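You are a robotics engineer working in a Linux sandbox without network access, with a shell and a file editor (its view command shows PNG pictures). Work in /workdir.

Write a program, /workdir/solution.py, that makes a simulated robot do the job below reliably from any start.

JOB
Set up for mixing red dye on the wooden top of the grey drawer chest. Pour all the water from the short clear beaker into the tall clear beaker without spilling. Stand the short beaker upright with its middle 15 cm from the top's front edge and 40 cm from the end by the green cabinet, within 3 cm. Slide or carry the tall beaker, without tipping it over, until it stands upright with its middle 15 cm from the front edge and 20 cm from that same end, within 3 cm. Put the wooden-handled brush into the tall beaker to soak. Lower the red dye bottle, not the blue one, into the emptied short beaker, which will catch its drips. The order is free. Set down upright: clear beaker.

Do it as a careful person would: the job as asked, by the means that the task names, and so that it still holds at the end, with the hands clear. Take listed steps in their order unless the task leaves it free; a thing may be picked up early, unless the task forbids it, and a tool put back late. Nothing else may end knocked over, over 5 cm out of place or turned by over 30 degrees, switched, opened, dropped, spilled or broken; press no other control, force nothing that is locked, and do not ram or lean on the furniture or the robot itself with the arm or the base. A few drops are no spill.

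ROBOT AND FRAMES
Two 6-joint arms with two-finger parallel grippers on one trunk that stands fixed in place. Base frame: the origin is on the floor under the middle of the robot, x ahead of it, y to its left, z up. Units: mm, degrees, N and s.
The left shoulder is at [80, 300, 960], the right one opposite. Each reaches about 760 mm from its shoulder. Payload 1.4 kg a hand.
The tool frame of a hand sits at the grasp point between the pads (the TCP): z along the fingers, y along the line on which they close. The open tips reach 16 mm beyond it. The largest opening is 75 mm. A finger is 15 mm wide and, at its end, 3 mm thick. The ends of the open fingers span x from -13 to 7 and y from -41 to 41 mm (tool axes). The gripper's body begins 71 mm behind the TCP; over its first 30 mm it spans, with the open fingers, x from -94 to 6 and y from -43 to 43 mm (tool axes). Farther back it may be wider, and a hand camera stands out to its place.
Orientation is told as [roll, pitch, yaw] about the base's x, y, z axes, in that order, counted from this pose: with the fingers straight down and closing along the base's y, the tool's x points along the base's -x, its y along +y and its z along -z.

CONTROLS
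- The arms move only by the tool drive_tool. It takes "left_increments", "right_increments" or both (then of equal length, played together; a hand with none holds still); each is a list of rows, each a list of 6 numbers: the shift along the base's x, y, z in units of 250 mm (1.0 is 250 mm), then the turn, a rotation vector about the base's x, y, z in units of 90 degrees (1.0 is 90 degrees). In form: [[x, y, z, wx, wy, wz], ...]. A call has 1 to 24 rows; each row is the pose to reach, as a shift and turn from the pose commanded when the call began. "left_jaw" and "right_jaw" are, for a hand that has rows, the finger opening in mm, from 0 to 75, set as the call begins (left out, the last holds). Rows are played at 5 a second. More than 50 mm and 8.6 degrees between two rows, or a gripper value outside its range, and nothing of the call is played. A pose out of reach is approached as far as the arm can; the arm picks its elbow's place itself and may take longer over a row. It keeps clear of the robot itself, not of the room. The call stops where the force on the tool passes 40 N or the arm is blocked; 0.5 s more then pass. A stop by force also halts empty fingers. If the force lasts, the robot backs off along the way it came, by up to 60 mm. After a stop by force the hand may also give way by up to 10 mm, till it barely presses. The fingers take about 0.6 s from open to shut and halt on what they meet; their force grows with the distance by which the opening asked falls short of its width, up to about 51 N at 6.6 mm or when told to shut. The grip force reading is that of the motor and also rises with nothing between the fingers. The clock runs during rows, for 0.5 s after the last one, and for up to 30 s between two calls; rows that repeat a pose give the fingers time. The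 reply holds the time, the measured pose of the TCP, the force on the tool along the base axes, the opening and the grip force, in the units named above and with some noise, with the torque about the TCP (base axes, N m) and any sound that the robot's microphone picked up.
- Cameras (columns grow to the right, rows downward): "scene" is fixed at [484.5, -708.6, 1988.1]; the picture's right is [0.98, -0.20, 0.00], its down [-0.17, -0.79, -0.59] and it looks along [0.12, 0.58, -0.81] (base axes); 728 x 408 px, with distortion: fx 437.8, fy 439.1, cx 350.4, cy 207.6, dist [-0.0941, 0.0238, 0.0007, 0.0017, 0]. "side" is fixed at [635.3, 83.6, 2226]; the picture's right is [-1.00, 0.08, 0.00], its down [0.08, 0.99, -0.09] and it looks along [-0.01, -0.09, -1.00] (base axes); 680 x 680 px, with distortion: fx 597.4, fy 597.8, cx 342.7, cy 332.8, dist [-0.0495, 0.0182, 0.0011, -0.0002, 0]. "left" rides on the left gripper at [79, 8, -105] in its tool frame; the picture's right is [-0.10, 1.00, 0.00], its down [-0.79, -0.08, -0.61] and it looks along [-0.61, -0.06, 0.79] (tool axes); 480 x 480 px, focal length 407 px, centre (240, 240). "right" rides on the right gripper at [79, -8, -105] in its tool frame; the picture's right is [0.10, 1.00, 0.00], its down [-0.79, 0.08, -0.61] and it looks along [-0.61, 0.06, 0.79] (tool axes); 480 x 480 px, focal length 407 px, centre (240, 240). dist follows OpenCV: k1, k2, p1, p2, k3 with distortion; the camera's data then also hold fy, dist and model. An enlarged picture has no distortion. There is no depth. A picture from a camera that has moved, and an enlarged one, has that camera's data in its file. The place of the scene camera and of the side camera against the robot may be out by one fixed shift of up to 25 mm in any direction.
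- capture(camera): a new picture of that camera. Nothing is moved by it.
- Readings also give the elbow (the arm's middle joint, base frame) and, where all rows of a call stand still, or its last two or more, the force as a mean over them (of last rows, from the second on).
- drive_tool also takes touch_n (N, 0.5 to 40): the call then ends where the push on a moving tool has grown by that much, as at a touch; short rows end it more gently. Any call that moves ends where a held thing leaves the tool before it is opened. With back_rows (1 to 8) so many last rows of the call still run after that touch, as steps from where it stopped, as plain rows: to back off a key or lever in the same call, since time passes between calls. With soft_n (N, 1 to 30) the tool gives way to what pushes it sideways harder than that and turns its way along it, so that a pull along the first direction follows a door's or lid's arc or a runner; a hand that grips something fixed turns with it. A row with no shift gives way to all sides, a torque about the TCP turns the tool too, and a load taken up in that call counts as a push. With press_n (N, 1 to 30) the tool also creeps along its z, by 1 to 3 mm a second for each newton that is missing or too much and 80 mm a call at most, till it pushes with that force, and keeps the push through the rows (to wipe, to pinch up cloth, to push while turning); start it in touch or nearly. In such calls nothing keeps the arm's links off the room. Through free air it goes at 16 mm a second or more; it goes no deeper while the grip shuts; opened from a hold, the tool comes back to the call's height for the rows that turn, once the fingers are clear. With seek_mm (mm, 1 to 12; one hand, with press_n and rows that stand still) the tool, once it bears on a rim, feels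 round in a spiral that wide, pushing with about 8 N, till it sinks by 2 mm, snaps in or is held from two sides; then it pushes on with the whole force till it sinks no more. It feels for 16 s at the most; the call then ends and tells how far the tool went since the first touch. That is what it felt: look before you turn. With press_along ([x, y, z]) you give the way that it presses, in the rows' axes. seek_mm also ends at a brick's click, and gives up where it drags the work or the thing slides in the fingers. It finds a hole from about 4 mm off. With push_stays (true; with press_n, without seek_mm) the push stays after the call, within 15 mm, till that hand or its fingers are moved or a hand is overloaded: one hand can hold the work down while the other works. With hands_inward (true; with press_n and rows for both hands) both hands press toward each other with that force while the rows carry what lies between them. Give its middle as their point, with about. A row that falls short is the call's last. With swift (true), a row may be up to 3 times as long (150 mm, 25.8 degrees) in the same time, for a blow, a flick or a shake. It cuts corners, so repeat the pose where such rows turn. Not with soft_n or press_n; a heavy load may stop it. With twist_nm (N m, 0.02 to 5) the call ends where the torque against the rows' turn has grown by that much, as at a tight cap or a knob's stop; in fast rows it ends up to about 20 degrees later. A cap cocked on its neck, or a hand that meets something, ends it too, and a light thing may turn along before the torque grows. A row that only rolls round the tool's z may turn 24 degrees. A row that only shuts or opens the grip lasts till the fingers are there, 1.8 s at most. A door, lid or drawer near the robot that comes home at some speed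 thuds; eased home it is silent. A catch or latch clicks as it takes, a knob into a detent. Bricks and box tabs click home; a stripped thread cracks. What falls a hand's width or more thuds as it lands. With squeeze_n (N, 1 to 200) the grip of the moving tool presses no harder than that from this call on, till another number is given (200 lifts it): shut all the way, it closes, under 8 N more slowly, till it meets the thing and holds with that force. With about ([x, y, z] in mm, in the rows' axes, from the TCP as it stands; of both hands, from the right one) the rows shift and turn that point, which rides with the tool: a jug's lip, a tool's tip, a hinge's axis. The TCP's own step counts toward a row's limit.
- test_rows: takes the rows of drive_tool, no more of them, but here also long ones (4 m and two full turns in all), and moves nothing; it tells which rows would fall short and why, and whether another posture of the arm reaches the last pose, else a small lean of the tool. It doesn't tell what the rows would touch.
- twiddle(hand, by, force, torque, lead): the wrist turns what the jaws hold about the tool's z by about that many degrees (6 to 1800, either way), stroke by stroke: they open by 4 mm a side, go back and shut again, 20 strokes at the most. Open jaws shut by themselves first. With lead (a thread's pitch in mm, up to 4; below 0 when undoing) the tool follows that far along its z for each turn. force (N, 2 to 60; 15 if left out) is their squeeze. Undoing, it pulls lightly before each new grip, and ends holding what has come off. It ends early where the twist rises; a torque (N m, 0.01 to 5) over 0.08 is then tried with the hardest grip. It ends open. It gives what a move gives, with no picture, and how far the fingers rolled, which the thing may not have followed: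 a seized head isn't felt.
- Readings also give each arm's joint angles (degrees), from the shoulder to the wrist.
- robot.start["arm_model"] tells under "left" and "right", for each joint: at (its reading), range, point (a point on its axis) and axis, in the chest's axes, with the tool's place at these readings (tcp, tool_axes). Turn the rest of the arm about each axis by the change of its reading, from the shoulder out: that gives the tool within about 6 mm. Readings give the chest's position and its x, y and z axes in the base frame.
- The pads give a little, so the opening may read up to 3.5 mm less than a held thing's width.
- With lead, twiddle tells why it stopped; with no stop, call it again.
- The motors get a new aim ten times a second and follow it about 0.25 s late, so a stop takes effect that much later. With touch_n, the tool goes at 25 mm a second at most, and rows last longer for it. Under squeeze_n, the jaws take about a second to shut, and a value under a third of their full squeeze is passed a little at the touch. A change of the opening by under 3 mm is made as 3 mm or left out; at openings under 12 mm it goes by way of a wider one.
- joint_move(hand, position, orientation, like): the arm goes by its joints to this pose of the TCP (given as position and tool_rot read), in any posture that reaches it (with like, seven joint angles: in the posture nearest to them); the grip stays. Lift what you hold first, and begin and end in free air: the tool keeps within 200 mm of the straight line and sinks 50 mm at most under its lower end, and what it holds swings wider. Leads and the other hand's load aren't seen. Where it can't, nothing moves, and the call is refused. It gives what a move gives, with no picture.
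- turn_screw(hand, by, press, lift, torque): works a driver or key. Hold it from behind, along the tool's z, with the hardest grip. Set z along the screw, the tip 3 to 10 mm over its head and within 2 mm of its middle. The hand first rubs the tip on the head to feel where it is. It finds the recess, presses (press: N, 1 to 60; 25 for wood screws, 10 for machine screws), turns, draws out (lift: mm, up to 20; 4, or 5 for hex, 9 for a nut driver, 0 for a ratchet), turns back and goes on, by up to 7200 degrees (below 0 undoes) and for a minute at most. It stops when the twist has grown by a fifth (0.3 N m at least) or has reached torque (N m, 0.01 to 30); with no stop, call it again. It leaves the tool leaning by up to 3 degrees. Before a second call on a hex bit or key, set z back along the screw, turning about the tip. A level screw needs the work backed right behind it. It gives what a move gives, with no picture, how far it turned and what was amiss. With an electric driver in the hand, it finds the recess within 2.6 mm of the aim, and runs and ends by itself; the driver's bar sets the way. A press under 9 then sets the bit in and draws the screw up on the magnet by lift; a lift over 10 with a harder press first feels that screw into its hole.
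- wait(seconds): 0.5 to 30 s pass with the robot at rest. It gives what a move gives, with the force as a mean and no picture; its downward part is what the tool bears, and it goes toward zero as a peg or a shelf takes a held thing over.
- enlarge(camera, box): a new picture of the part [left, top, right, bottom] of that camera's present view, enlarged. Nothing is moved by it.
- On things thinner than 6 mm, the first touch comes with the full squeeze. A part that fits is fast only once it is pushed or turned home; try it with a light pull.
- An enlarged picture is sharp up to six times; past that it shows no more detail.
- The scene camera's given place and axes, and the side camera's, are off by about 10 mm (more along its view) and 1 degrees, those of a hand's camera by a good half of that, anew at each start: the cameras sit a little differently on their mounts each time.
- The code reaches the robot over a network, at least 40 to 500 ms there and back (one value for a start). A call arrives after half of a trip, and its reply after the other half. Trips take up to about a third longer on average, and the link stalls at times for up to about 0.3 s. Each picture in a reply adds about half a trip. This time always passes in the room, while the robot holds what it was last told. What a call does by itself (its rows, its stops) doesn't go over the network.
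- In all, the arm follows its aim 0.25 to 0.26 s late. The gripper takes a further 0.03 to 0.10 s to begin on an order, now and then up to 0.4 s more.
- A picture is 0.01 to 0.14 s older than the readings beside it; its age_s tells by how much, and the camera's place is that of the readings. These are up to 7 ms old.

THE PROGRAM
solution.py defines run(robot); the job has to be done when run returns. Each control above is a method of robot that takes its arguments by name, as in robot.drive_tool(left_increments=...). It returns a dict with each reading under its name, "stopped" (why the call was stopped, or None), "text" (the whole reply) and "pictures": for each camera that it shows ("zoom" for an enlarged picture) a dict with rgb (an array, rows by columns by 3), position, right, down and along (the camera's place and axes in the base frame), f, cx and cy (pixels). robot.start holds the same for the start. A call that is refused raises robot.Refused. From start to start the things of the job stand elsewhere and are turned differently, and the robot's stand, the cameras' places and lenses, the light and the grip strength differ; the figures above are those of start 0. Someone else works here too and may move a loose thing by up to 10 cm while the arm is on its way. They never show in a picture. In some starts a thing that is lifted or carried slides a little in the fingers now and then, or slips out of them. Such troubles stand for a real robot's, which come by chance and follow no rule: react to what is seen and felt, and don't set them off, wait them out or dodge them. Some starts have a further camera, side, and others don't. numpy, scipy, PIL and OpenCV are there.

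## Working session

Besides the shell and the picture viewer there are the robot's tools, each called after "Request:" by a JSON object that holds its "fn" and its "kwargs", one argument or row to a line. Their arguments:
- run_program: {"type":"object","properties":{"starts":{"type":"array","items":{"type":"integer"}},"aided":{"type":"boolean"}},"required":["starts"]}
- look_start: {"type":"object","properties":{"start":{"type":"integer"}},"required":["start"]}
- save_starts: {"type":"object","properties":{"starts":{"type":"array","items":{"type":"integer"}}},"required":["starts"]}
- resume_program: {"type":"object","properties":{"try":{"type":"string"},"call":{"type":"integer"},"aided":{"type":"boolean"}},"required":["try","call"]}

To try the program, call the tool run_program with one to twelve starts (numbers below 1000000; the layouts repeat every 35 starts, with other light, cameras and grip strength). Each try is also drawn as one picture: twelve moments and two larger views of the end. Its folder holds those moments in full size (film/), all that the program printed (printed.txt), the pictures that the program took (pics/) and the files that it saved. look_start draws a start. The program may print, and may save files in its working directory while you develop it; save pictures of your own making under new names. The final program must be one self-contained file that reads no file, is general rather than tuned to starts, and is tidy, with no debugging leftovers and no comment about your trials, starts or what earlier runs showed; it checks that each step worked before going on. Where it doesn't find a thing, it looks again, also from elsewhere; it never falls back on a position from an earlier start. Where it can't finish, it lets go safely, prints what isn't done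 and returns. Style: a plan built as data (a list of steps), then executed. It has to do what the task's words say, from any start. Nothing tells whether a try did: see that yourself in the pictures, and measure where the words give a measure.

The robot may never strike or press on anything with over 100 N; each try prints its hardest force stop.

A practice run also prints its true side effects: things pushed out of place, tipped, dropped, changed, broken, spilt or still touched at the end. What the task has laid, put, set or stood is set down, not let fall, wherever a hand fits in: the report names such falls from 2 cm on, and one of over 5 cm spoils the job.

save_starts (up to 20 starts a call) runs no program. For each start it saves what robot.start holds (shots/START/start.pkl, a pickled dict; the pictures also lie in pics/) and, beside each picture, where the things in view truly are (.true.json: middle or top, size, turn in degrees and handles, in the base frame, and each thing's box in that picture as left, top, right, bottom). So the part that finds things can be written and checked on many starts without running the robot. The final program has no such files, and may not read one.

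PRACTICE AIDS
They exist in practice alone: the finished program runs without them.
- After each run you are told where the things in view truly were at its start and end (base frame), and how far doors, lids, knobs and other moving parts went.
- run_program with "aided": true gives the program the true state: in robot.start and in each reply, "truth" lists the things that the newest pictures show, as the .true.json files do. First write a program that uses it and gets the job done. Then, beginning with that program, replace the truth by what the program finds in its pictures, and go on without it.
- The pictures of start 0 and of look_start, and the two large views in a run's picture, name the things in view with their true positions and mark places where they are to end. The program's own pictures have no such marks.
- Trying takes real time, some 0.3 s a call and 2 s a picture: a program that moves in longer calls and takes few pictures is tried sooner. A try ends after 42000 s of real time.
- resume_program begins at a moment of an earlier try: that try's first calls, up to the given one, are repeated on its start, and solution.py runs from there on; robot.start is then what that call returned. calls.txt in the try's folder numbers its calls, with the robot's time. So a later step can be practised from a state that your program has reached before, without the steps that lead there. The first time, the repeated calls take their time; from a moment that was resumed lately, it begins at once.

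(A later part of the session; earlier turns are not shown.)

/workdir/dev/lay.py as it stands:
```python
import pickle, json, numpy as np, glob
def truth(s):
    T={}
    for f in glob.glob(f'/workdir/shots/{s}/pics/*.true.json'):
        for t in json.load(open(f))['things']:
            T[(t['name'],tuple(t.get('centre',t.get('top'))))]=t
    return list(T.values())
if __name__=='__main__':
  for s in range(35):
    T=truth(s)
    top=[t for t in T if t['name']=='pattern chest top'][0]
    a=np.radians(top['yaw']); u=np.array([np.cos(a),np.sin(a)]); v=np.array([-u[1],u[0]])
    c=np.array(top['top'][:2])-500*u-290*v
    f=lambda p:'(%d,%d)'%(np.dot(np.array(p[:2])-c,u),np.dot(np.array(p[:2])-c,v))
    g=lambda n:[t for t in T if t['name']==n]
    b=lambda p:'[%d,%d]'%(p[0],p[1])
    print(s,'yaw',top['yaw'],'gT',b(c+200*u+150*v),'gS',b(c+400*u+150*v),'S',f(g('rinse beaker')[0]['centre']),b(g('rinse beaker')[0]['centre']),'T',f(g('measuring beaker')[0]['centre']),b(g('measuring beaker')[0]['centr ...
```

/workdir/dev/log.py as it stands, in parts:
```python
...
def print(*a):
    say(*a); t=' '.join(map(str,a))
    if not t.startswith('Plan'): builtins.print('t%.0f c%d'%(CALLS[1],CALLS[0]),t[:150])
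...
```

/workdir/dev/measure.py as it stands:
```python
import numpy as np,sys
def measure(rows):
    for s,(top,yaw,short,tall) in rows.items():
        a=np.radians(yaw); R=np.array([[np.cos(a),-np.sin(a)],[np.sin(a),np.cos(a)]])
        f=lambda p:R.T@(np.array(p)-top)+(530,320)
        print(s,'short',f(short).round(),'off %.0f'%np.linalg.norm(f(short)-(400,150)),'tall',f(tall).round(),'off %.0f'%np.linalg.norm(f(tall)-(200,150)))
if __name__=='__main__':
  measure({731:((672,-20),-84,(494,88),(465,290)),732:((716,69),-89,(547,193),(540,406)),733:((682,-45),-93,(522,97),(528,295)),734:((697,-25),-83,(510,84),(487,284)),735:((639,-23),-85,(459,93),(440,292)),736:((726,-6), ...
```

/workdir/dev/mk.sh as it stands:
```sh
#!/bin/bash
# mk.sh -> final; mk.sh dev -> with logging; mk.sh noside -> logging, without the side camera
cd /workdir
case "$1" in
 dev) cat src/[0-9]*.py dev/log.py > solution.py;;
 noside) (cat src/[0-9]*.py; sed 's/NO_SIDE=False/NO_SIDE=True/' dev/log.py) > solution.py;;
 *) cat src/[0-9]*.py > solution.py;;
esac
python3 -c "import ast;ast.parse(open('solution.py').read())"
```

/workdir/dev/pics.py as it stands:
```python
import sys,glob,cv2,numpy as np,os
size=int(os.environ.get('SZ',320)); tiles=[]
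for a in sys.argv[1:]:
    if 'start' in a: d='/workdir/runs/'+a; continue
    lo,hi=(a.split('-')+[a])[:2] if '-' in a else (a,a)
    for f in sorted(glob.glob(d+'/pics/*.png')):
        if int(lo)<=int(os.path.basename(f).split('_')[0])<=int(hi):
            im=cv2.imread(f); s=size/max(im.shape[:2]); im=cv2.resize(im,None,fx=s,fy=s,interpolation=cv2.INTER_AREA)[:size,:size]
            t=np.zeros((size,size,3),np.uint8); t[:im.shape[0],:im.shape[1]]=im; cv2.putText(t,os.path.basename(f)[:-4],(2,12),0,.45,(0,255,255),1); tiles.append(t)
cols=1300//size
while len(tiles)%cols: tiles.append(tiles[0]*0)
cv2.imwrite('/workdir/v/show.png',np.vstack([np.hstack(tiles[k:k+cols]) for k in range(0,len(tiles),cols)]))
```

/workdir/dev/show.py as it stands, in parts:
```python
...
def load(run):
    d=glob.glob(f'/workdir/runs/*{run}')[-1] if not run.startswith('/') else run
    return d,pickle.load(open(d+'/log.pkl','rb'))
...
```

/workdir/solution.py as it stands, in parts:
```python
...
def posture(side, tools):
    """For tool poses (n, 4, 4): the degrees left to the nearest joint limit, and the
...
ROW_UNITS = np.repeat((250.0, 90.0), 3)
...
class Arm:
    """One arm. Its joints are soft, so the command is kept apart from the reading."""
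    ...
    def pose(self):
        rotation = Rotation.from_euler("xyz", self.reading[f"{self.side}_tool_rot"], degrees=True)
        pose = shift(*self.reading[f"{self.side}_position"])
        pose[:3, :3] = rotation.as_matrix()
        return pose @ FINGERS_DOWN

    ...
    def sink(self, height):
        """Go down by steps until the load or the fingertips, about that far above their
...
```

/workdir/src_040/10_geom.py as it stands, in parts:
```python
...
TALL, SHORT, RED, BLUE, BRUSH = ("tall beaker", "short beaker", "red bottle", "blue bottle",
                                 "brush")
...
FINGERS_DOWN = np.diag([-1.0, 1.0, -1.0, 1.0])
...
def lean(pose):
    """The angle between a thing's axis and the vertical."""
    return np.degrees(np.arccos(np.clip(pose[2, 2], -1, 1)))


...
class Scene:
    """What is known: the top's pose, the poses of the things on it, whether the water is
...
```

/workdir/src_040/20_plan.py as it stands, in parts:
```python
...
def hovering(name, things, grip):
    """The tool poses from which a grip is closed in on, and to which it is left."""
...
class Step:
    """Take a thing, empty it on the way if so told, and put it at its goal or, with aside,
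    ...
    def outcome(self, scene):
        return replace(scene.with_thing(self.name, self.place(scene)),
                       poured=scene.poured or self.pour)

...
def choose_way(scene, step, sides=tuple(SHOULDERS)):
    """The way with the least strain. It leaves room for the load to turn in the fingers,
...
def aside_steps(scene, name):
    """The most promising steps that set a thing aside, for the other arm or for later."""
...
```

View /workdir/runs/040_start742/film.png

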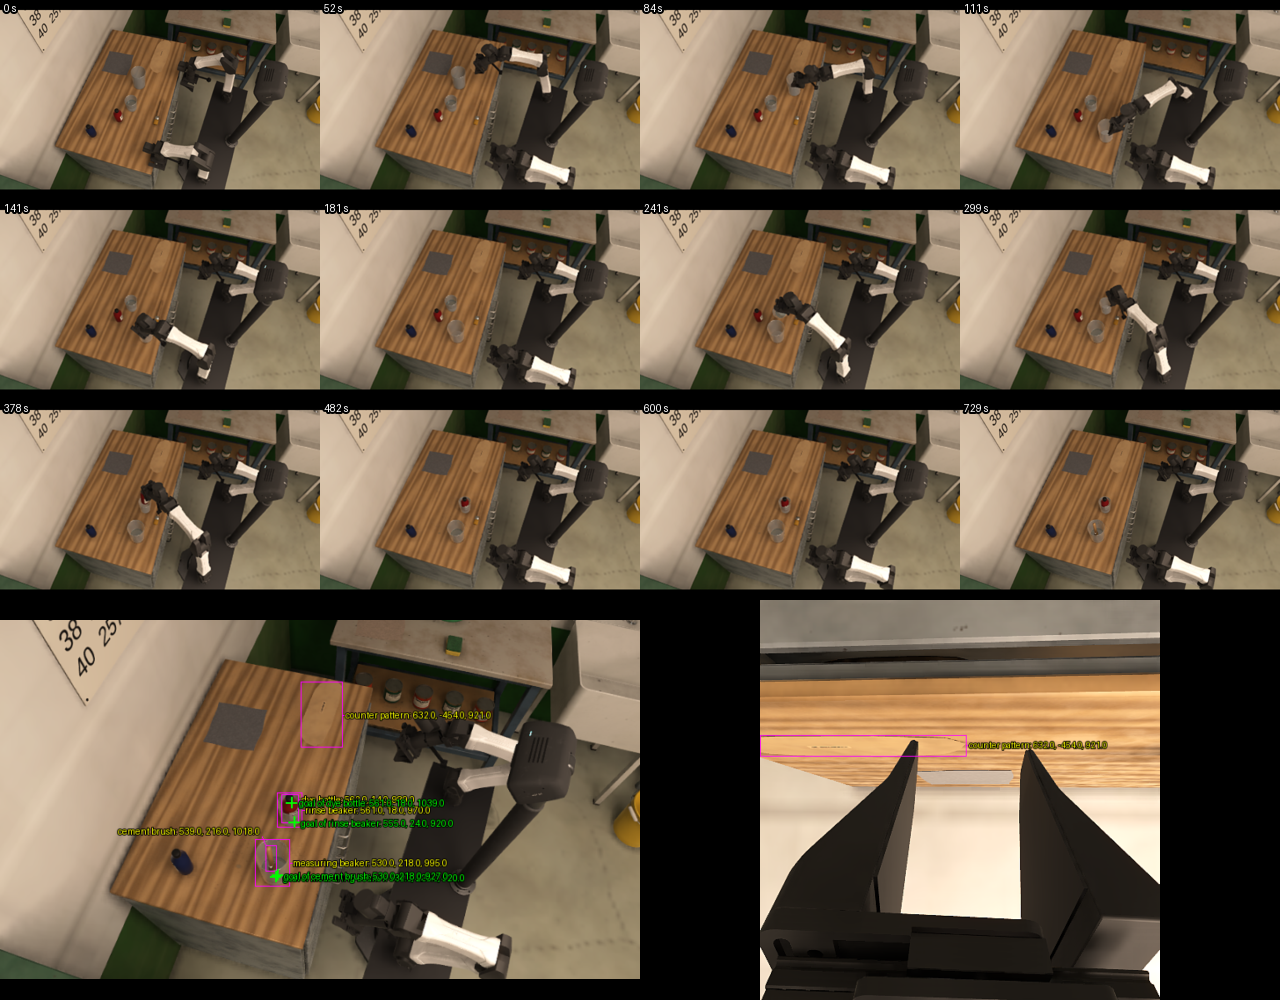

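```bash
cd /workdir; cat > dev/probe742.py <<'E'

class P_:
    def __init__(s,r): s.r=r; s.start=r.start
    def drive_tool(s,**k):
        r=s.r.drive_tool(**k); print((np.array(k['left_increments'])*ROW_UNITS)[[0,-1]].round(1).tolist(),len(k['left_increments'])); tell(r); return r
def tell(r): print('   ',r['left_position'],r['left_tool_rot'],r['left_force'],r['left_joint angles'],[l[50:] for l in r['text'].split('\n') if 'reach' in l or 'stopped' in l])
def run(robot):
    tell(robot.start); a=Arm(P_(robot),'left'); print(posture('left',a.pose[None])[0])
    try: print(a.sink(0.0))
    except Setback as e: print(e)
E
cat src/[0-9]*.py dev/probe742.py > solution.py
```

```text
(no output)
```

Request:
{"fn": "resume_program", "kwargs": {
  "try": "040_start742",
  "call": 233
}}

```text
start 742: the program ran to its end; ended at 439 s after 3 calls; force stops 0; side effects: none; picture: runs/041_start742/film.png
truly, at the start (base frame, mm): rinse beaker middle [649.0, 42.0, 970.0], turned -47.0 degrees; measuring beaker middle [677.0, -147.0, 995.0], turned 179.0 degrees; pattern chest top top [739.0, -86.0, 920.0], turned -84.0 degrees; cement brush middle [466.0, 10.0, 928.0], turned 96.0 degrees; dye bottle middle [693.0, 151.0, 985.0], turned -47.0 degrees; counter pattern middle [632.0, -454.0, 921.0], turned -84.0 degrees; pattern chest size thirty-five drawer middle [632.0, -98.0, 799.0], slid to 0.0 (shut 0.0, open 437.0); pattern chest size thirty-six drawer middle [632.0, -98.0, 692.0], slid to 0.0 (shut 0.0, open 437.0)
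truly, at the end (base frame, mm): rinse beaker middle [561.0, 18.0, 970.0], turned -56.0 degrees; measuring beaker middle [531.0, 220.0, 995.0], turned -126.0 degrees; pattern chest top top [739.0, -86.0, 920.0], turned -84.0 degrees; cement brush middle [466.0, 10.0, 928.0], turned 96.0 degrees; dye bottle middle [562.0, 14.0, 989.0], turned -87.0 degrees; pattern chest size thirty-five drawer middle [632.0, -98.0, 799.0], slid to 0.0 (shut 0.0, open 437.0); pattern chest size thirty-six drawer middle [632.0, -98.0, 692.0], slid to 0.0 (shut 0.0, open 437.0); counter pattern middle [632.0, -454.0, 921.0], turned -84.0 degrees; pattern chest size thirty-seven drawer middle [632.0, -98.0, 585.0], slid to 0.0 (shut 0.0, open 437.0); quarter pattern middle [718.0, -385.0, 780.0], turned -87.0 degrees
truly, parts that move: pattern chest size thirty-five drawer slides from 0 (shut) to 437 (open) mm: 0 at the start, 0 to 0 on the way, 0 at the end; pattern chest size thirty-six drawer slides from 0 (shut) to 437 (open) mm: 0 at the start, 0 to 0 on the way, 0 at the end; pattern chest size thirty-seven drawer slides from 0 (shut) to 437 (open) mm: 0 at the start, 0 to 0 on the way, 0 at the end
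    [471.0, -75.7, 974.5] [21.2, -17.0, -93.9] [-4.5, 4.2, -0.1] [46.4, 59.6, 0.0, 18.7, 74.8, 92.4, -44.9] ["rm can: row 3 (row 3: the arm can't take that pose from this posture; short by 6.0 mm and 0.0 degrees)"]
[0.24450944]
[[0.0, 0.0, -2.0, 0.0, 0.0, 0.0], [0.0, 0.0, -5.0, 0.0, 0.0, 0.0]] 3
    [469.9, -75.2, 953.8] [19.7, -15.7, -93.5] [5.4, -5.2, 1.1] [46.4, 58.5, 0.0, 25.5, 71.2, 92.4, -44.9] []
[[0.0, 0.0, -2.0, 0.0, 0.0, 0.0], [0.0, 0.0, -5.0, 0.0, 0.0, 0.0]] 3
    [469.1, -74.6, 950.4] [19.8, -15.8, -93.5] [1.1, -0.4, -0.6] [46.4, 56.2, 0.0, 30.6, 68.2, 92.4, -44.9] []
[[0.0, 0.0, -2.0, 0.0, 0.0, 0.0], [0.0, 0.0, -5.0, 0.0, 0.0, 0.0]] 3
    [469.8, -75.3, 948.3] [20.0, -16.0, -93.5] [4.6, -5.4, 1.0] [46.4, 55.7, 0.0, 32.2, 66.8, 92.4, -44.9] []
-26.200000000000045
```

```bash
cd /workdir; dev/mk.sh
```

```text
(no output)
```

```bash
cd /workdir/dev; SZ=430 python3 pics.py 040_start742 310 311 319 320 392 393; export OMP_NUM_THREADS=1 OPENBLAS_NUM_THREADS=1; cat > t_bcost.py <<'E'
from base import *
S=pickle.load(open('/workdir/dev/scenes.pkl','rb'))
for lay in eval(sys.argv[1]):
    sc=Scene(S[lay][0],dict(S[lay][1]))
    for st in (Step(TALL),Step(SHORT,True),Step(RED)): sc=st.outcome(sc)
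    w=choose_way(sc,Step(BRUSH)); 
    def tell(w):
        if w.side is None: return 'none'
        t=w.source@w.grip; return '%4.0f %s p%.0f slack %.0f'%(w.cost,w.side[0],lean(w.grip@FINGERS_DOWN),posture(w.side,np.stack([t,hovering(BRUSH,w.source,w.grip)]))[0].min())
    a=aside_steps(sc,BRUSH) if w.cost>17 else []
    print(lay,tell(w),'| aside',*[tell(choose_way(sc,s))+' + '+tell(choose_way(s.outcome(sc),Step(BRUSH))) for c,s in a[:1]],flush=True)
E
(python3 t_bcost.py "range(0,35,2)" > /tmp/a & python3 t_bcost.py "range(1,35,2)" > /tmp/b; wait); sort -n /tmp/a /tmp/b
```

```text
0   13 l p90 slack 7 | aside
1   16 l p90 slack 6 | aside
2   16 l p95 slack 17 | aside
3   27 r p105 slack 19 | aside   12 r p90 slack 11 +   14 r p90 slack 9
4   15 l p95 slack 7 | aside
5 none | aside   18 r p120 slack 19 +   19 r p100 slack 14
6   14 l p95 slack 10 | aside
7   47 l p110 slack 6 | aside   29 r p90 slack 9 +   38 r p110 slack 12
8   18 l p100 slack 10 | aside   39 r p120 slack 28 +   32 l p100 slack 11
9   90 l p115 slack 12 | aside   25 l p105 slack 9 +   23 l p105 slack 8
10   15 l p95 slack 10 | aside
11   20 l p90 slack 10 | aside   26 r p120 slack 11 +   29 l p70 slack 8
12   12 l p85 slack 9 | aside
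13   25 l p95 slack 24 | aside   38 r p120 slack 4 +   29 l p75 slack 7
14   16 l p80 slack 17 | aside
15   12 l p80 slack 13 | aside
16   20 l p95 slack 17 | aside   19 l p120 slack 32 +   21 r p105 slack 10
17   35 l p95 slack 30 | aside   15 l p75 slack 18 +   18 l p100 slack 6
18   23 r p105 slack 10 | aside   14 r p105 slack 17 +   19 r p105 slack 10
19   38 r p95 slack 23 | aside   15 r p105 slack 17 +   13 r p90 slack 8
20   20 l p75 slack 21 | aside   47 l p90 slack 27 +   35 l p100 slack 6
21   14 r p90 slack 10 | aside
22   27 r p85 slack 13 | aside   13 r p90 slack 9 +   14 r p95 slack 7
23   23 l p105 slack 10 | aside   74 l p75 slack 7 +   53 l p90 slack 3
24   15 l p90 slack 8 | aside
25   24 l p70 slack 8 | aside   24 r p120 slack 39 +   13 r p95 slack 7
26   41 l p110 slack 12 | aside   16 r p105 slack 9 +   20 l p100 slack 6
27   14 l p80 slack 7 | aside
28   30 r p110 slack 11 | aside   14 r p105 slack 12 +   27 l p65 slack 5
29   38 r p105 slack 11 | aside   18 r p105 slack 9 +   16 r p95 slack 7
30   20 l p100 slack 13 | aside   18 r p120 slack 26 +   41 l p95 slack 3
31   13 l p95 slack 10 | aside
32   19 l p100 slack 8 | aside   18 l p105 slack 11 +   35 l p105 slack 8
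33   12 l p85 slack 8 | aside
34   24 l p95 slack 18 | aside   52 l p75 slack 11 +   53 l p90 slack 1
```

View /workdir/v/show.png

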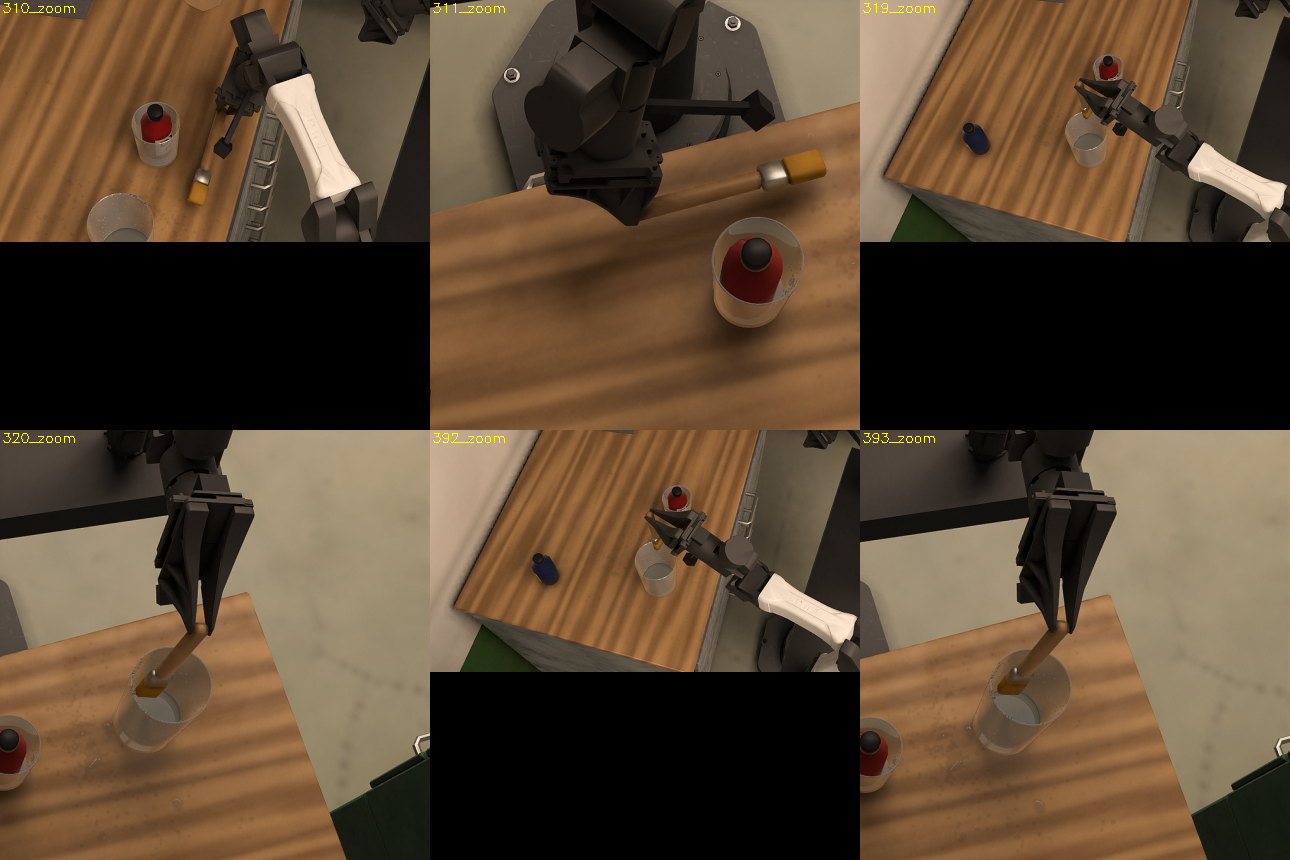

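```bash
cd /workdir; cmp solution.py solution_040.py && echo same
```

```text
same
```

Request:
{"fn": "run_program", "kwargs": {
  "starts": [743,744,745,746,747,748,749,750,751,752,753,754]
}}

```text
start 743: the program ran to its end; ended at 505 s after 266 calls; force stops 0; side effects: none; picture: runs/042_start743/film.png
truly, at the start (base frame, mm): rinse beaker middle [620.0, 115.0, 970.0], turned 172.0 degrees; measuring beaker middle [630.0, -139.0, 995.0], turned 86.0 degrees; pattern chest top top [655.0, -71.0, 920.0], turned -97.0 degrees; cement brush middle [425.0, 86.0, 928.0], turned -99.0 degrees; dye bottle middle [644.0, 210.0, 985.0], turned 47.0 degrees; counter pattern middle [479.0, -290.0, 921.0], turned -97.0 degrees
truly, at the end (base frame, mm): rinse beaker middle [511.0, 81.0, 970.0], turned 138.0 degrees; measuring beaker middle [527.0, 275.0, 995.0], turned 153.0 degrees; pattern chest top top [655.0, -71.0, 920.0], turned -97.0 degrees; cement brush middle [507.0, 276.0, 1016.0], turned -3.0 degrees; dye bottle middle [515.0, 79.0, 989.0], turned 27.0 degrees; counter pattern middle [479.0, -290.0, 921.0], turned -97.0 degrees; pattern chest size thirty-five drawer middle [548.0, -58.0, 799.0], slid to 0.0 (shut 0.0, open 437.0)
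truly, parts that move: pattern chest size thirty-five drawer slides from 0 (shut) to 437 (open) mm: 0 at the start, 0 to 0 on the way, 0 at the end; pattern chest size thirty-six drawer slides from 0 (shut) to 437 (open) mm: 0 at the start, 0 to 0 on the way, 0 at the end; pattern chest size thirty-seven drawer slides from 0 (shut) to 437 (open) mm: 0 at the start, 0 to 0 on the way, 0 at the end
Plan: set the tall beaker aside; pour the water and stand the short beaker at its place; put the red bottle into the short beaker; stand the tall beaker at its place; put the brush into the tall beaker
All is done.

start 744: the program ran to its end; ended at 477 s after 272 calls; force stops 0; side effects: none; picture: runs/042_start744/film.png
truly, at the start (base frame, mm): rinse beaker middle [551.0, 476.0, 970.0], turned -20.0 degrees; measuring beaker middle [754.0, 309.0, 995.0], turned -158.0 degrees; pattern chest top top [672.0, 436.0, 920.0], turned -44.0 degrees; cement brush middle [542.0, 269.0, 928.0], turned -95.0 degrees; dye bottle middle [554.0, 674.0, 985.0], turned -158.0 degrees; dye bottle middle [506.0, 748.0, 985.0], turned 136.0 degrees; pattern chest size thirty-five drawer middle [597.0, 358.0, 799.0], slid to 0.0 (shut 0.0, open 437.0)
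truly, at the end (base frame, mm): rinse beaker middle [467.0, 404.0, 970.0], turned -23.0 degrees; measuring beaker middle [322.0, 546.0, 995.0], turned -74.0 degrees; pattern chest top top [672.0, 436.0, 920.0], turned -44.0 degrees; cement brush middle [308.0, 532.0, 1016.0], turned 41.0 degrees; dye bottle middle [471.0, 407.0, 989.0], turned -178.0 degrees; pattern chest size thirty-five drawer middle [597.0, 358.0, 799.0], slid to 0.0 (shut 0.0, open 437.0)
truly, parts that move: pattern chest size thirty-five drawer slides from 0 (shut) to 437 (open) mm: 0 at the start, 0 to 0 on the way, 0 at the end; pattern chest size thirty-six drawer slides from 0 (shut) to 437 (open) mm: 0 at the start, 0 to 0 on the way, 0 at the end; pattern chest size thirty-seven drawer slides from 0 (shut) to 437 (open) mm: 0 at the start, 0 to 0 on the way, 0 at the end
Plan: set the brush aside; stand the tall beaker at its place; pour the water and stand the short beaker at its place; put the red bottle into the short beaker; put the brush into the tall beaker
All is done.

start 745: the program ran to its end; ended at 413 s after 256 calls; force stops 0; side effects: none; picture: runs/042_start745/film.png
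truly, at the start (base frame, mm): rinse beaker middle [601.0, 75.0, 970.0], turned 139.0 degrees; measuring beaker middle [569.0, -115.0, 995.0], turned -178.0 degrees; pattern chest top top [651.0, -76.0, 920.0], turned -95.0 degrees; cement brush middle [382.0, 119.0, 928.0], turned 96.0 degrees; dye bottle middle [778.0, 179.0, 985.0], turned -91.0 degrees; counter pattern middle [474.0, -398.0, 921.0], turned -95.0 degrees
truly, at the end (base frame, mm): rinse beaker middle [498.0, 63.0, 970.0], turned 133.0 degrees; measuring beaker middle [513.0, 264.0, 995.0], turned -123.0 degrees; pattern chest top top [651.0, -76.0, 920.0], turned -95.0 degrees; cement brush middle [494.0, 268.0, 1015.0], turned -7.0 degrees; dye bottle middle [499.0, 60.0, 989.0], turned -150.0 degrees; counter pattern middle [474.0, -398.0, 921.0], turned -95.0 degrees; pattern chest size thirty-five drawer middle [543.0, -67.0, 799.0], slid to 0.0 (shut 0.0, open 437.0)
truly, parts that move: pattern chest size thirty-five drawer slides from 0 (shut) to 437 (open) mm: 0 at the start, 0 to 0 on the way, 0 at the end; pattern chest size thirty-six drawer slides from 0 (shut) to 437 (open) mm: 0 at the start, 0 to 0 on the way, 0 at the end; pattern chest size thirty-seven drawer slides from 0 (shut) to 437 (open) mm: 0 at the start, 0 to 0 on the way, 0 at the end
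Plan: set the tall beaker aside; pour the water and stand the short beaker at its place; put the red bottle into the short beaker; stand the tall beaker at its place; put the brush into the tall beaker
All is done.

start 746: the program ran to its end; ended at 743 s after 346 calls; force stops 0; side effects: none; picture: runs/042_start746/film.png
truly, at the start (base frame, mm): rinse beaker middle [536.0, 37.0, 970.0], turned -130.0 degrees; measuring beaker middle [585.0, -105.0, 995.0], turned -172.0 degrees; pattern chest top top [655.0, -41.0, 920.0], turned -86.0 degrees; cement brush middle [381.0, 144.0, 928.0], turned -81.0 degrees; dye bottle middle [753.0, 162.0, 985.0], turned -112.0 degrees; counter pattern middle [531.0, -424.0, 921.0], turned -86.0 degrees; pattern chest size thirty-five drawer middle [548.0, -48.0, 799.0], slid to 0.0 (shut 0.0, open 437.0)
truly, at the end (base frame, mm): rinse beaker middle [482.0, 75.0, 970.0], turned -144.0 degrees; measuring beaker middle [465.0, 279.0, 995.0], turned -135.0 degrees; pattern chest top top [655.0, -41.0, 920.0], turned -86.0 degrees; cement brush middle [446.0, 276.0, 1015.0], turned 3.0 degrees; dye bottle middle [482.0, 71.0, 989.0], turned -128.0 degrees; counter pattern middle [531.0, -424.0, 921.0], turned -86.0 degrees; pattern chest size thirty-five drawer middle [548.0, -48.0, 799.0], slid to 0.0 (shut 0.0, open 437.0)
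truly, parts that move: pattern chest size thirty-five drawer slides from 0 (shut) to 437 (open) mm: 0 at the start, 0 to 0 on the way, 0 at the end; pattern chest size thirty-six drawer slides from 0 (shut) to 437 (open) mm: 0 at the start, 0 to 0 on the way, 0 at the end; pattern chest size thirty-seven drawer slides from 0 (shut) to 437 (open) mm: 0 at the start, 0 to 0 on the way, 0 at the end
Plan: set the tall beaker aside; stand the tall beaker at its place; pour the water and stand the short beaker at its place; put the red bottle into the short beaker; put the brush into the tall beaker
Setback: the tall beaker did not end at its place
Plan: stand the tall beaker at its place; pour the water and stand the short beaker at its place; put the red bottle into the short beaker; put the brush into the tall beaker
Setback: the short beaker has slid too far in the fingers to be raised
Plan: pour the water and stand the short beaker at its place; put the red bottle into the short beaker; put the brush into the tall beaker
All is done.

start 747: the program ran to its end; ended at 464 s after 264 calls; force stops 0; side effects: none; picture: runs/042_start747/film.png
truly, at the start (base frame, mm): rinse beaker middle [680.0, 199.0, 970.0], turned 21.0 degrees; measuring beaker middle [669.0, -29.0, 995.0], turned -82.0 degrees; pattern chest top top [715.0, -44.0, 920.0], turned -91.0 degrees; cement brush middle [423.0, 279.0, 928.0], turned 77.0 degrees; dye bottle middle [666.0, 418.0, 985.0], turned -86.0 degrees; counter pattern middle [565.0, -310.0, 921.0], turned -91.0 degrees; vamp pattern middle [657.0, 144.0, 780.0], turned -98.0 degrees; pattern chest size thirty-five drawer middle [608.0, -43.0, 799.0], slid to 0.0 (shut 0.0, open 437.0); pattern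 chest size thirty-six drawer middle [608.0, -43.0, 692.0], slid to 0.0 (shut 0.0, open 437.0)
truly, at the end (base frame, mm): rinse beaker middle [555.0, 86.0, 970.0], turned 7.0 degrees; measuring beaker middle [545.0, 289.0, 995.0], turned -35.0 degrees; pattern chest top top [715.0, -44.0, 920.0], turned -91.0 degrees; cement brush middle [550.0, 283.0, 1018.0], turned 135.0 degrees; dye bottle middle [560.0, 83.0, 989.0], turned -106.0 degrees; counter pattern middle [565.0, -310.0, 921.0], turned -91.0 degrees
truly, parts that move: pattern chest size thirty-five drawer slides from 0 (shut) to 437 (open) mm: 0 at the start, 0 to 0 on the way, 0 at the end; pattern chest size thirty-six drawer slides from 0 (shut) to 437 (open) mm: 0 at the start, 0 to 0 on the way, 0 at the end; pattern chest size thirty-seven drawer slides from 0 (shut) to 437 (open) mm: 0 at the start, 0 to 0 on the way, 0 at the end
Plan: set the tall beaker aside; stand the tall beaker at its place; pour the water and stand the short beaker at its place; put the red bottle into the short beaker; put the brush into the tall beaker
All is done.

start 748: the program ran to its end; ended at 421 s after 260 calls; force stops 0; side effects: none; picture: runs/042_start748/film.png
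truly, at the start (base frame, mm): rinse beaker middle [649.0, 219.0, 970.0], turned -90.0 degrees; measuring beaker middle [622.0, 77.0, 995.0], turned 18.0 degrees; pattern chest top top [673.0, -9.0, 920.0], turned -86.0 degrees; cement brush middle [378.0, 193.0, 928.0], turned -94.0 degrees; dye bottle middle [591.0, 319.0, 985.0], turned -86.0 degrees; counter pattern middle [542.0, -251.0, 921.0], turned -86.0 degrees; pattern chest size thirty-five drawer middle [566.0, -16.0, 799.0], slid to 0.0 (shut 0.0, open 437.0); pattern chest size thirty-six drawer middle [566.0, -16.0, 692.0], slid to 0.0 (shut 0.0, open 437.0)
truly, at the end (base frame, mm): rinse beaker middle [498.0, 105.0, 970.0], turned -110.0 degrees; measuring beaker middle [485.0, 308.0, 995.0], turned 42.0 degrees; pattern chest top top [673.0, -9.0, 920.0], turned -86.0 degrees; cement brush middle [494.0, 315.0, 1018.0], turned -139.0 degrees; dye bottle middle [502.0, 105.0, 989.0], turned -98.0 degrees; counter pattern middle [542.0, -251.0, 921.0], turned -86.0 degrees
truly, parts that move: pattern chest size thirty-five drawer slides from 0 (shut) to 437 (open) mm: 0 at the start, 0 to 0 on the way, 0 at the end; pattern chest size thirty-six drawer slides from 0 (shut) to 437 (open) mm: 0 at the start, 0 to 0 on the way, 0 at the end; pattern chest size thirty-seven drawer slides from 0 (shut) to 437 (open) mm: 0 at the start, 0 to 0 on the way, 0 at the end
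Plan: set the red bottle aside; stand the tall beaker at its place; pour the water and stand the short beaker at its place; put the red bottle into the short beaker; put the brush into the tall beaker
All is done.

start 749: the program ran to its end; ended at 429 s after 271 calls; force stops 0; side effects: none; picture: runs/042_start749/film.png
truly, at the start (base frame, mm): rinse beaker middle [581.0, 190.0, 970.0], turned 91.0 degrees; measuring beaker middle [598.0, 66.0, 995.0], turned 5.0 degrees; pattern chest top top [663.0, 98.0, 920.0], turned -90.0 degrees; cement brush middle [374.0, 160.0, 928.0], turned -101.0 degrees; dye bottle middle [689.0, 310.0, 985.0], turned -1.0 degrees; counter pattern middle [511.0, -285.0, 921.0], turned -90.0 degrees; pattern chest size thirty-five drawer middle [555.0, 98.0, 799.0], slid to 0.0 (shut 0.0, open 437.0); sponge middle [35.0, -818.0, 876.0]
truly, at the end (base frame, mm): rinse beaker middle [502.0, 227.0, 970.0], turned 86.0 degrees; measuring beaker middle [492.0, 429.0, 995.0], turned 44.0 degrees; pattern chest top top [663.0, 98.0, 920.0], turned -90.0 degrees; cement brush middle [474.0, 428.0, 1016.0], turned 19.0 degrees; dye bottle middle [507.0, 227.0, 989.0], turned 2.0 degrees; counter pattern middle [511.0, -285.0, 921.0], turned -90.0 degrees; pattern chest size thirty-five drawer middle [555.0, 98.0, 799.0], slid to 0.0 (shut 0.0, open 437.0)
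truly, parts that move: pattern chest size thirty-five drawer slides from 0 (shut) to 437 (open) mm: 0 at the start, 0 to 0 on the way, 0 at the end; pattern chest size thirty-six drawer slides from 0 (shut) to 437 (open) mm: 0 at the start, 0 to 0 on the way, 0 at the end; pattern chest size thirty-seven drawer slides from 0 (shut) to 437 (open) mm: 0 at the start, 0 to 0 on the way, 0 at the end
Plan: stand the tall beaker at its place; pour the water and stand the short beaker at its place; put the red bottle into the short beaker; put the brush into the tall beaker
Setback: the left hand does not get to its aim
Plan: stand the tall beaker at its place; pour the water and stand the short beaker at its place; put the red bottle into the short beaker; put the brush into the tall beaker
Setback: stopped in row 9 (left hand): the held thing left the tool; the commanded pose is now the measured one
Plan: put the brush into the tall beaker
All is done.

start 750: the program ran to its end; ended at 371 s after 226 calls; force stops 0; side effects: none; picture: runs/042_start750/film.png
truly, at the start (base frame, mm): rinse beaker middle [532.0, 197.0, 970.0], turned 28.0 degrees; measuring beaker middle [479.0, 37.0, 995.0], turned -87.0 degrees; pattern chest top top [626.0, 105.0, 920.0], turned -92.0 degrees; cement brush middle [370.0, 211.0, 928.0], turned -89.0 degrees; dye bottle middle [743.0, 286.0, 985.0], turned 84.0 degrees; counter pattern middle [463.0, -287.0, 921.0], turned -92.0 degrees; pattern chest size thirty-five drawer middle [518.0, 109.0, 799.0], slid to 0.0 (shut 0.0, open 437.0); pattern chest size thirty-six drawer middle [518.0, 109.0, 692.0], slid to 0.0 (shut 0.0, open 437.0)
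truly, at the end (base frame, mm): rinse beaker middle [469.0, 238.0, 970.0], turned 29.0 degrees; measuring beaker middle [479.0, 436.0, 995.0], turned -37.0 degrees; pattern chest top top [626.0, 105.0, 920.0], turned -92.0 degrees; cement brush middle [486.0, 443.0, 1018.0], turned 16.0 degrees; dye bottle middle [472.0, 234.0, 989.0], turned 73.0 degrees; counter pattern middle [463.0, -287.0, 921.0], turned -92.0 degrees; pattern chest size thirty-five drawer middle [518.0, 109.0, 799.0], slid to 0.0 (shut 0.0, open 437.0); pattern chest size thirty-six drawer middle [518.0, 109.0, 692.0], slid to 0.0 (shut 0.0, open 437.0)
truly, parts that move: pattern chest size thirty-five drawer slides from 0 (shut) to 437 (open) mm: 0 at the start, 0 to 0 on the way, 0 at the end; pattern chest size thirty-six drawer slides from 0 (shut) to 437 (open) mm: 0 at the start, 0 to 0 on the way, 0 at the end; pattern chest size thirty-seven drawer slides from 0 (shut) to 437 (open) mm: 0 at the start, 0 to 0 on the way, 0 at the end
Plan: stand the tall beaker at its place; pour the water and stand the short beaker at its place; put the brush into the tall beaker; put the red bottle into the short beaker
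All is done.

start 751: the program ran to its end; ended at 480 s after 290 calls; force stops 0; side effects: none; picture: runs/042_start751/film.png
truly, at the start (base frame, mm): rinse beaker middle [568.0, 70.0, 970.0], turned 95.0 degrees; measuring beaker middle [544.0, -116.0, 995.0], turned 75.0 degrees; pattern chest top top [667.0, -61.0, 920.0], turned -85.0 degrees; cement brush middle [366.0, 148.0, 928.0], turned 106.0 degrees; dye bottle middle [475.0, 141.0, 985.0], turned -168.0 degrees; counter pattern middle [500.0, -378.0, 921.0], turned -85.0 degrees; pattern chest size thirty-five drawer middle [559.0, -71.0, 799.0], slid to 0.0 (shut 0.0, open 437.0); pattern chest size thirty-six drawer middle [559.0, -71.0, 692.0], slid to 0.0 (shut 0.0, open 437.0)
truly, at the end (base frame, mm): rinse beaker middle [487.0, 48.0, 970.0], turned 95.0 degrees; measuring beaker middle [465.0, 251.0, 995.0], turned 128.0 degrees; pattern chest top top [667.0, -61.0, 920.0], turned -85.0 degrees; cement brush middle [446.0, 257.0, 1016.0], turned -13.0 degrees; dye bottle middle [487.0, 43.0, 989.0], turned -168.0 degrees; counter pattern middle [500.0, -378.0, 921.0], turned -85.0 degrees; dye bottle middle [691.0, 383.0, 985.0], turned 95.0 degrees; pattern chest size thirty-five drawer middle [559.0, -71.0, 799.0], slid to 0.0 (shut 0.0, open 437.0)
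truly, parts that move: pattern chest size thirty-five drawer slides from 0 (shut) to 437 (open) mm: 0 at the start, 0 to 0 on the way, 0 at the end; pattern chest size thirty-six drawer slides from 0 (shut) to 437 (open) mm: 0 at the start, 0 to 0 on the way, 0 at the end; pattern chest size thirty-seven drawer slides from 0 (shut) to 437 (open) mm: 0 at the start, 0 to 0 on the way, 0 at the end
Plan: set the red bottle aside; set the tall beaker aside; stand the tall beaker at its place; pour the water and stand the short beaker at its place; put the red bottle into the short beaker; put the brush into the tall beaker
All is done.

start 752: the program ran to its end; ended at 437 s after 263 calls; force stops 0; side effects: none; picture: runs/042_start752/film.png
truly, at the start (base frame, mm): rinse beaker middle [640.0, 214.0, 970.0], turned -144.0 degrees; measuring beaker middle [649.0, 2.0, 995.0], turned -27.0 degrees; pattern chest top top [668.0, 168.0, 920.0], turned -83.0 degrees; cement brush middle [383.0, 194.0, 928.0], turned -103.0 degrees; dye bottle middle [649.0, 360.0, 985.0], turned -24.0 degrees; counter pattern middle [571.0, -254.0, 921.0], turned -83.0 degrees
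truly, at the end (base frame, mm): rinse beaker middle [488.0, 275.0, 970.0], turned -136.0 degrees; measuring beaker middle [466.0, 476.0, 995.0], turned 16.0 degrees; pattern chest top top [668.0, 168.0, 920.0], turned -83.0 degrees; cement brush middle [449.0, 467.0, 1016.0], turned 25.0 degrees; dye bottle middle [492.0, 272.0, 989.0], turned -23.0 degrees; counter pattern middle [571.0, -254.0, 921.0], turned -83.0 degrees; pattern chest size thirty-five drawer middle [561.0, 155.0, 799.0], slid to 0.0 (shut 0.0, open 437.0)
truly, parts that move: pattern chest size thirty-five drawer slides from 0 (shut) to 437 (open) mm: 0 at the start, 0 to 0 on the way, 0 at the end; pattern chest size thirty-six drawer slides from 0 (shut) to 437 (open) mm: 0 at the start, 0 to 0 on the way, 0 at the end; pattern chest size thirty-seven drawer slides from 0 (shut) to 437 (open) mm: 0 at the start, 0 to 0 on the way, 0 at the end
Plan: set the brush aside; stand the tall beaker at its place; pour the water and stand the short beaker at its place; put the red bottle into the short beaker; put the brush into the tall beaker
All is done.

start 753: the program ran to its end; ended at 506 s after 287 calls; force stops 0; side effects: none; picture: runs/042_start753/film.png
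truly, at the start (base frame, mm): rinse beaker middle [600.0, -27.0, 970.0], turned -148.0 degrees; measuring beaker middle [651.0, -305.0, 995.0], turned 2.0 degrees; pattern chest top top [665.0, -94.0, 920.0], turned -88.0 degrees; cement brush middle [429.0, -90.0, 928.0], turned 173.0 degrees; dye bottle middle [680.0, 287.0, 985.0], turned -149.0 degrees; counter pattern middle [529.0, -458.0, 921.0], turned -88.0 degrees; pattern chest size thirty-five drawer middle [558.0, -97.0, 799.0], slid to 0.0 (shut 0.0, open 437.0); pattern chest size thirty-six drawer middle [558.0, -97.0, 692.0], slid to 0.0 (shut 0.0, open 437.0)
truly, at the end (base frame, mm): rinse beaker middle [499.0, 25.0, 970.0], turned -133.0 degrees; measuring beaker middle [485.0, 233.0, 995.0], turned 60.0 degrees; pattern chest top top [665.0, -94.0, 920.0], turned -88.0 degrees; cement brush middle [487.0, 232.0, 1018.0], turned -144.0 degrees; dye bottle middle [499.0, 24.0, 989.0], turned -148.0 degrees; counter pattern middle [529.0, -458.0, 921.0], turned -88.0 degrees; pattern chest size thirty-five drawer middle [558.0, -97.0, 799.0], slid to 0.0 (shut 0.0, open 437.0)
truly, parts that move: pattern chest size thirty-five drawer slides from 0 (shut) to 437 (open) mm: 0 at the start, 0 to 0 on the way, 0 at the end; pattern chest size thirty-six drawer slides from 0 (shut) to 437 (open) mm: 0 at the start, 0 to 0 on the way, 0 at the end; pattern chest size thirty-seven drawer slides from 0 (shut) to 437 (open) mm: 0 at the start, 0 to 0 on the way, 0 at the end
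Plan: set the tall beaker aside; stand the tall beaker at its place; pour the water and stand the short beaker at its place; put the red bottle into the short beaker; put the brush into the tall beaker
Setback: stopped in row 1 (left hand): the held thing left the tool; the commanded pose is now the measured one
Plan: put the red bottle into the short beaker; put the brush into the tall beaker
All is done.

start 754: the program ran to its end; ended at 519 s after 286 calls; force stops 0; side effects: none; picture: runs/042_start754/film.png
truly, at the start (base frame, mm): rinse beaker middle [509.0, -544.0, 970.0], turned 34.0 degrees; measuring beaker middle [392.0, -699.0, 995.0], turned -52.0 degrees; pattern chest top top [497.0, -658.0, 920.0], turned -132.0 degrees; cement brush middle [456.0, -322.0, 928.0], turned -132.0 degrees; dye bottle middle [695.0, -522.0, 985.0], turned -115.0 degrees; pattern chest size thirty-five drawer middle [416.0, -586.0, 799.0], slid to 0.0 (shut 0.0, open 437.0); vamp pattern middle [577.0, -479.0, 780.0], turned -139.0 degrees; pattern chest size thirty-six drawer middle [416.0, -586.0, 692.0], slid to 0.0 (shut 0.0, open 437.0)
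truly, at the end (base frame, mm): rinse beaker middle [464.0, -457.0, 970.0], turned 27.0 degrees; measuring beaker middle [588.0, -301.0, 995.0], turned -12.0 degrees; pattern chest top top [497.0, -658.0, 920.0], turned -132.0 degrees; cement brush middle [568.0, -302.0, 1016.0], turned -5.0 degrees; dye bottle middle [468.0, -457.0, 989.0], turned -129.0 degrees; pattern chest size thirty-five drawer middle [416.0, -586.0, 799.0], slid to 0.0 (shut 0.0, open 437.0)
truly, parts that move: pattern chest size thirty-five drawer slides from 0 (shut) to 437 (open) mm: 0 at the start, 0 to 0 on the way, 0 at the end; pattern chest size thirty-six drawer slides from 0 (shut) to 437 (open) mm: 0 at the start, 0 to 0 on the way, 0 at the end
Plan: set the brush aside; stand the tall beaker at its place; pour the water and stand the short beaker at its place; put the brush into the tall beaker; put the red bottle into the short beaker
Setback: stopped in row 1 (right hand): the held thing left the tool; the commanded pose is now the measured one
Plan: put the red bottle into the short beaker
All is done.
```

```bash
cd /workdir/dev; python3 - <<'E'
from measure import *
measure({743:((655,-71),-97,(511,81),(527,275)),744:((672,436),-44,(467,404),(322,546)),745:((651,-76),-95,(498,63),(513,264)),746:((655,-41),-86,(482,75),(465,279)),747:((715,-44),-91,(555,86),(545,289)),748:((673,-9),-86,(498,105),(485,308)),749:((663,98),-90,(502,227),(492,429)),750:((626,105),-92,(469,238),(479,436)),751:((667,-61),-85,(487,48),(465,251)),752:((668,168),-83,(488,275),(466,476)),753:((665,-94),-88,(499,25),(485,233)),754:((497,-658),-132,(464,-457),(588,-301))})
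E
cd ..; awk '$2>215 && $2<345' runs/042_start749/calls.txt | sed 's/ s drive_tool/d/; s/ s enlarge/E/; s/ s capture/C/' | paste -sd' ' | fold -w 200; ls runs/042_start749/pics/*.png | awk -F/ '{print $4}' | sed 's/.png//' | tail -32 | tr '\n' ' '
```

```text
743 short [397. 159.] off 9 tall [202. 151.] off 2
744 short [405. 155.] off 7 tall [202. 156.] off 6
745 short [405. 155.] off 7 tall [203. 153.] off 4
746 short [402. 156.] off 6 tall [198. 153.] off 4
747 short [403. 158.] off 8 tall [200. 144.] off 6
748 short [404. 153.] off 5 tall [201. 155.] off 5
749 short [401. 159.] off 9 tall [199. 149.] off 1
750 short [403. 158.] off 9 tall [204. 162.] off 12
751 short [406. 150.] off 6 tall [202. 146.] off 4
752 short [402. 154.] off 5 tall [200. 157.] off 7
753 short [405. 158.] off 10 tall [197. 152.] off 3
754 short [403. 161.] off 11 tall [204. 149.] off 4
128 215.2d 129 215.3C 130 215.7E 131 215.8E 132 218.9d 133 219.8d 134 221.0d 135 222.2d 136 223.3d 137 224.5d 138 225.7d 139 226.8d 140 229.0d 141 231.6d 142 232.6d 143 236.0d 144 236.1E 145 236.2E 14
6 244.7d 147 244.8E 148 244.9E 149 246.6C 150 249.2d 151 250.2d 152 250.2C 153 252.8d 154 253.8d 155 255.5d 156 255.6C 157 257.7d 158 258.7d 159 259.7d 160 260.6d 161 261.6d 162 261.6C 163 262.1E 164 
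262.2E 165 267.3d 166 268.2d 167 270.4d 168 271.4d 169 273.5d 170 274.5d 171 275.5d 172 277.6d 173 278.6d 174 278.6C 175 279.1E 176 279.2E 177 282.4d 178 283.4d 179 284.4d 180 285.7d 181 287.1d 182 28
8.4d 183 289.8d 184 291.2d 185 292.6d 186 293.9d 187 295.1d 188 296.3d 189 297.4d 190 298.6d 191 299.8d 192 300.9d 193 302.1d 194 303.3d 195 305.9d 196 308.0d 197 309.0d 198 312.6d 199 312.9E 200 313.
0E 201 321.8d 202 321.9E 203 322.0E 204 323.2C 205 326.1d 206 327.1d 207 328.1d 208 328.1C 209 331.2d 210 332.4d 211 333.5d 212 334.7d 213 335.9d 214 337.6d 215 339.9d 216 341.6d 217 341.7E 218 341.8E
170_zoom 173_zoom 174_zoom 175_left 178_left 182_left 189_left 190_zoom 191_zoom 202_left 203_zoom 204_zoom 229_zoom 230_zoom 233_zoom 234_zoom 235_left 239_left 249_zoom 250_zoom 252_zoom 253_zoom 256_zoom 257_zoom 258_left 261_left 268_zoom 269_zoom 276_zoom 277_zoom 306_zoom 307_zoom 
```

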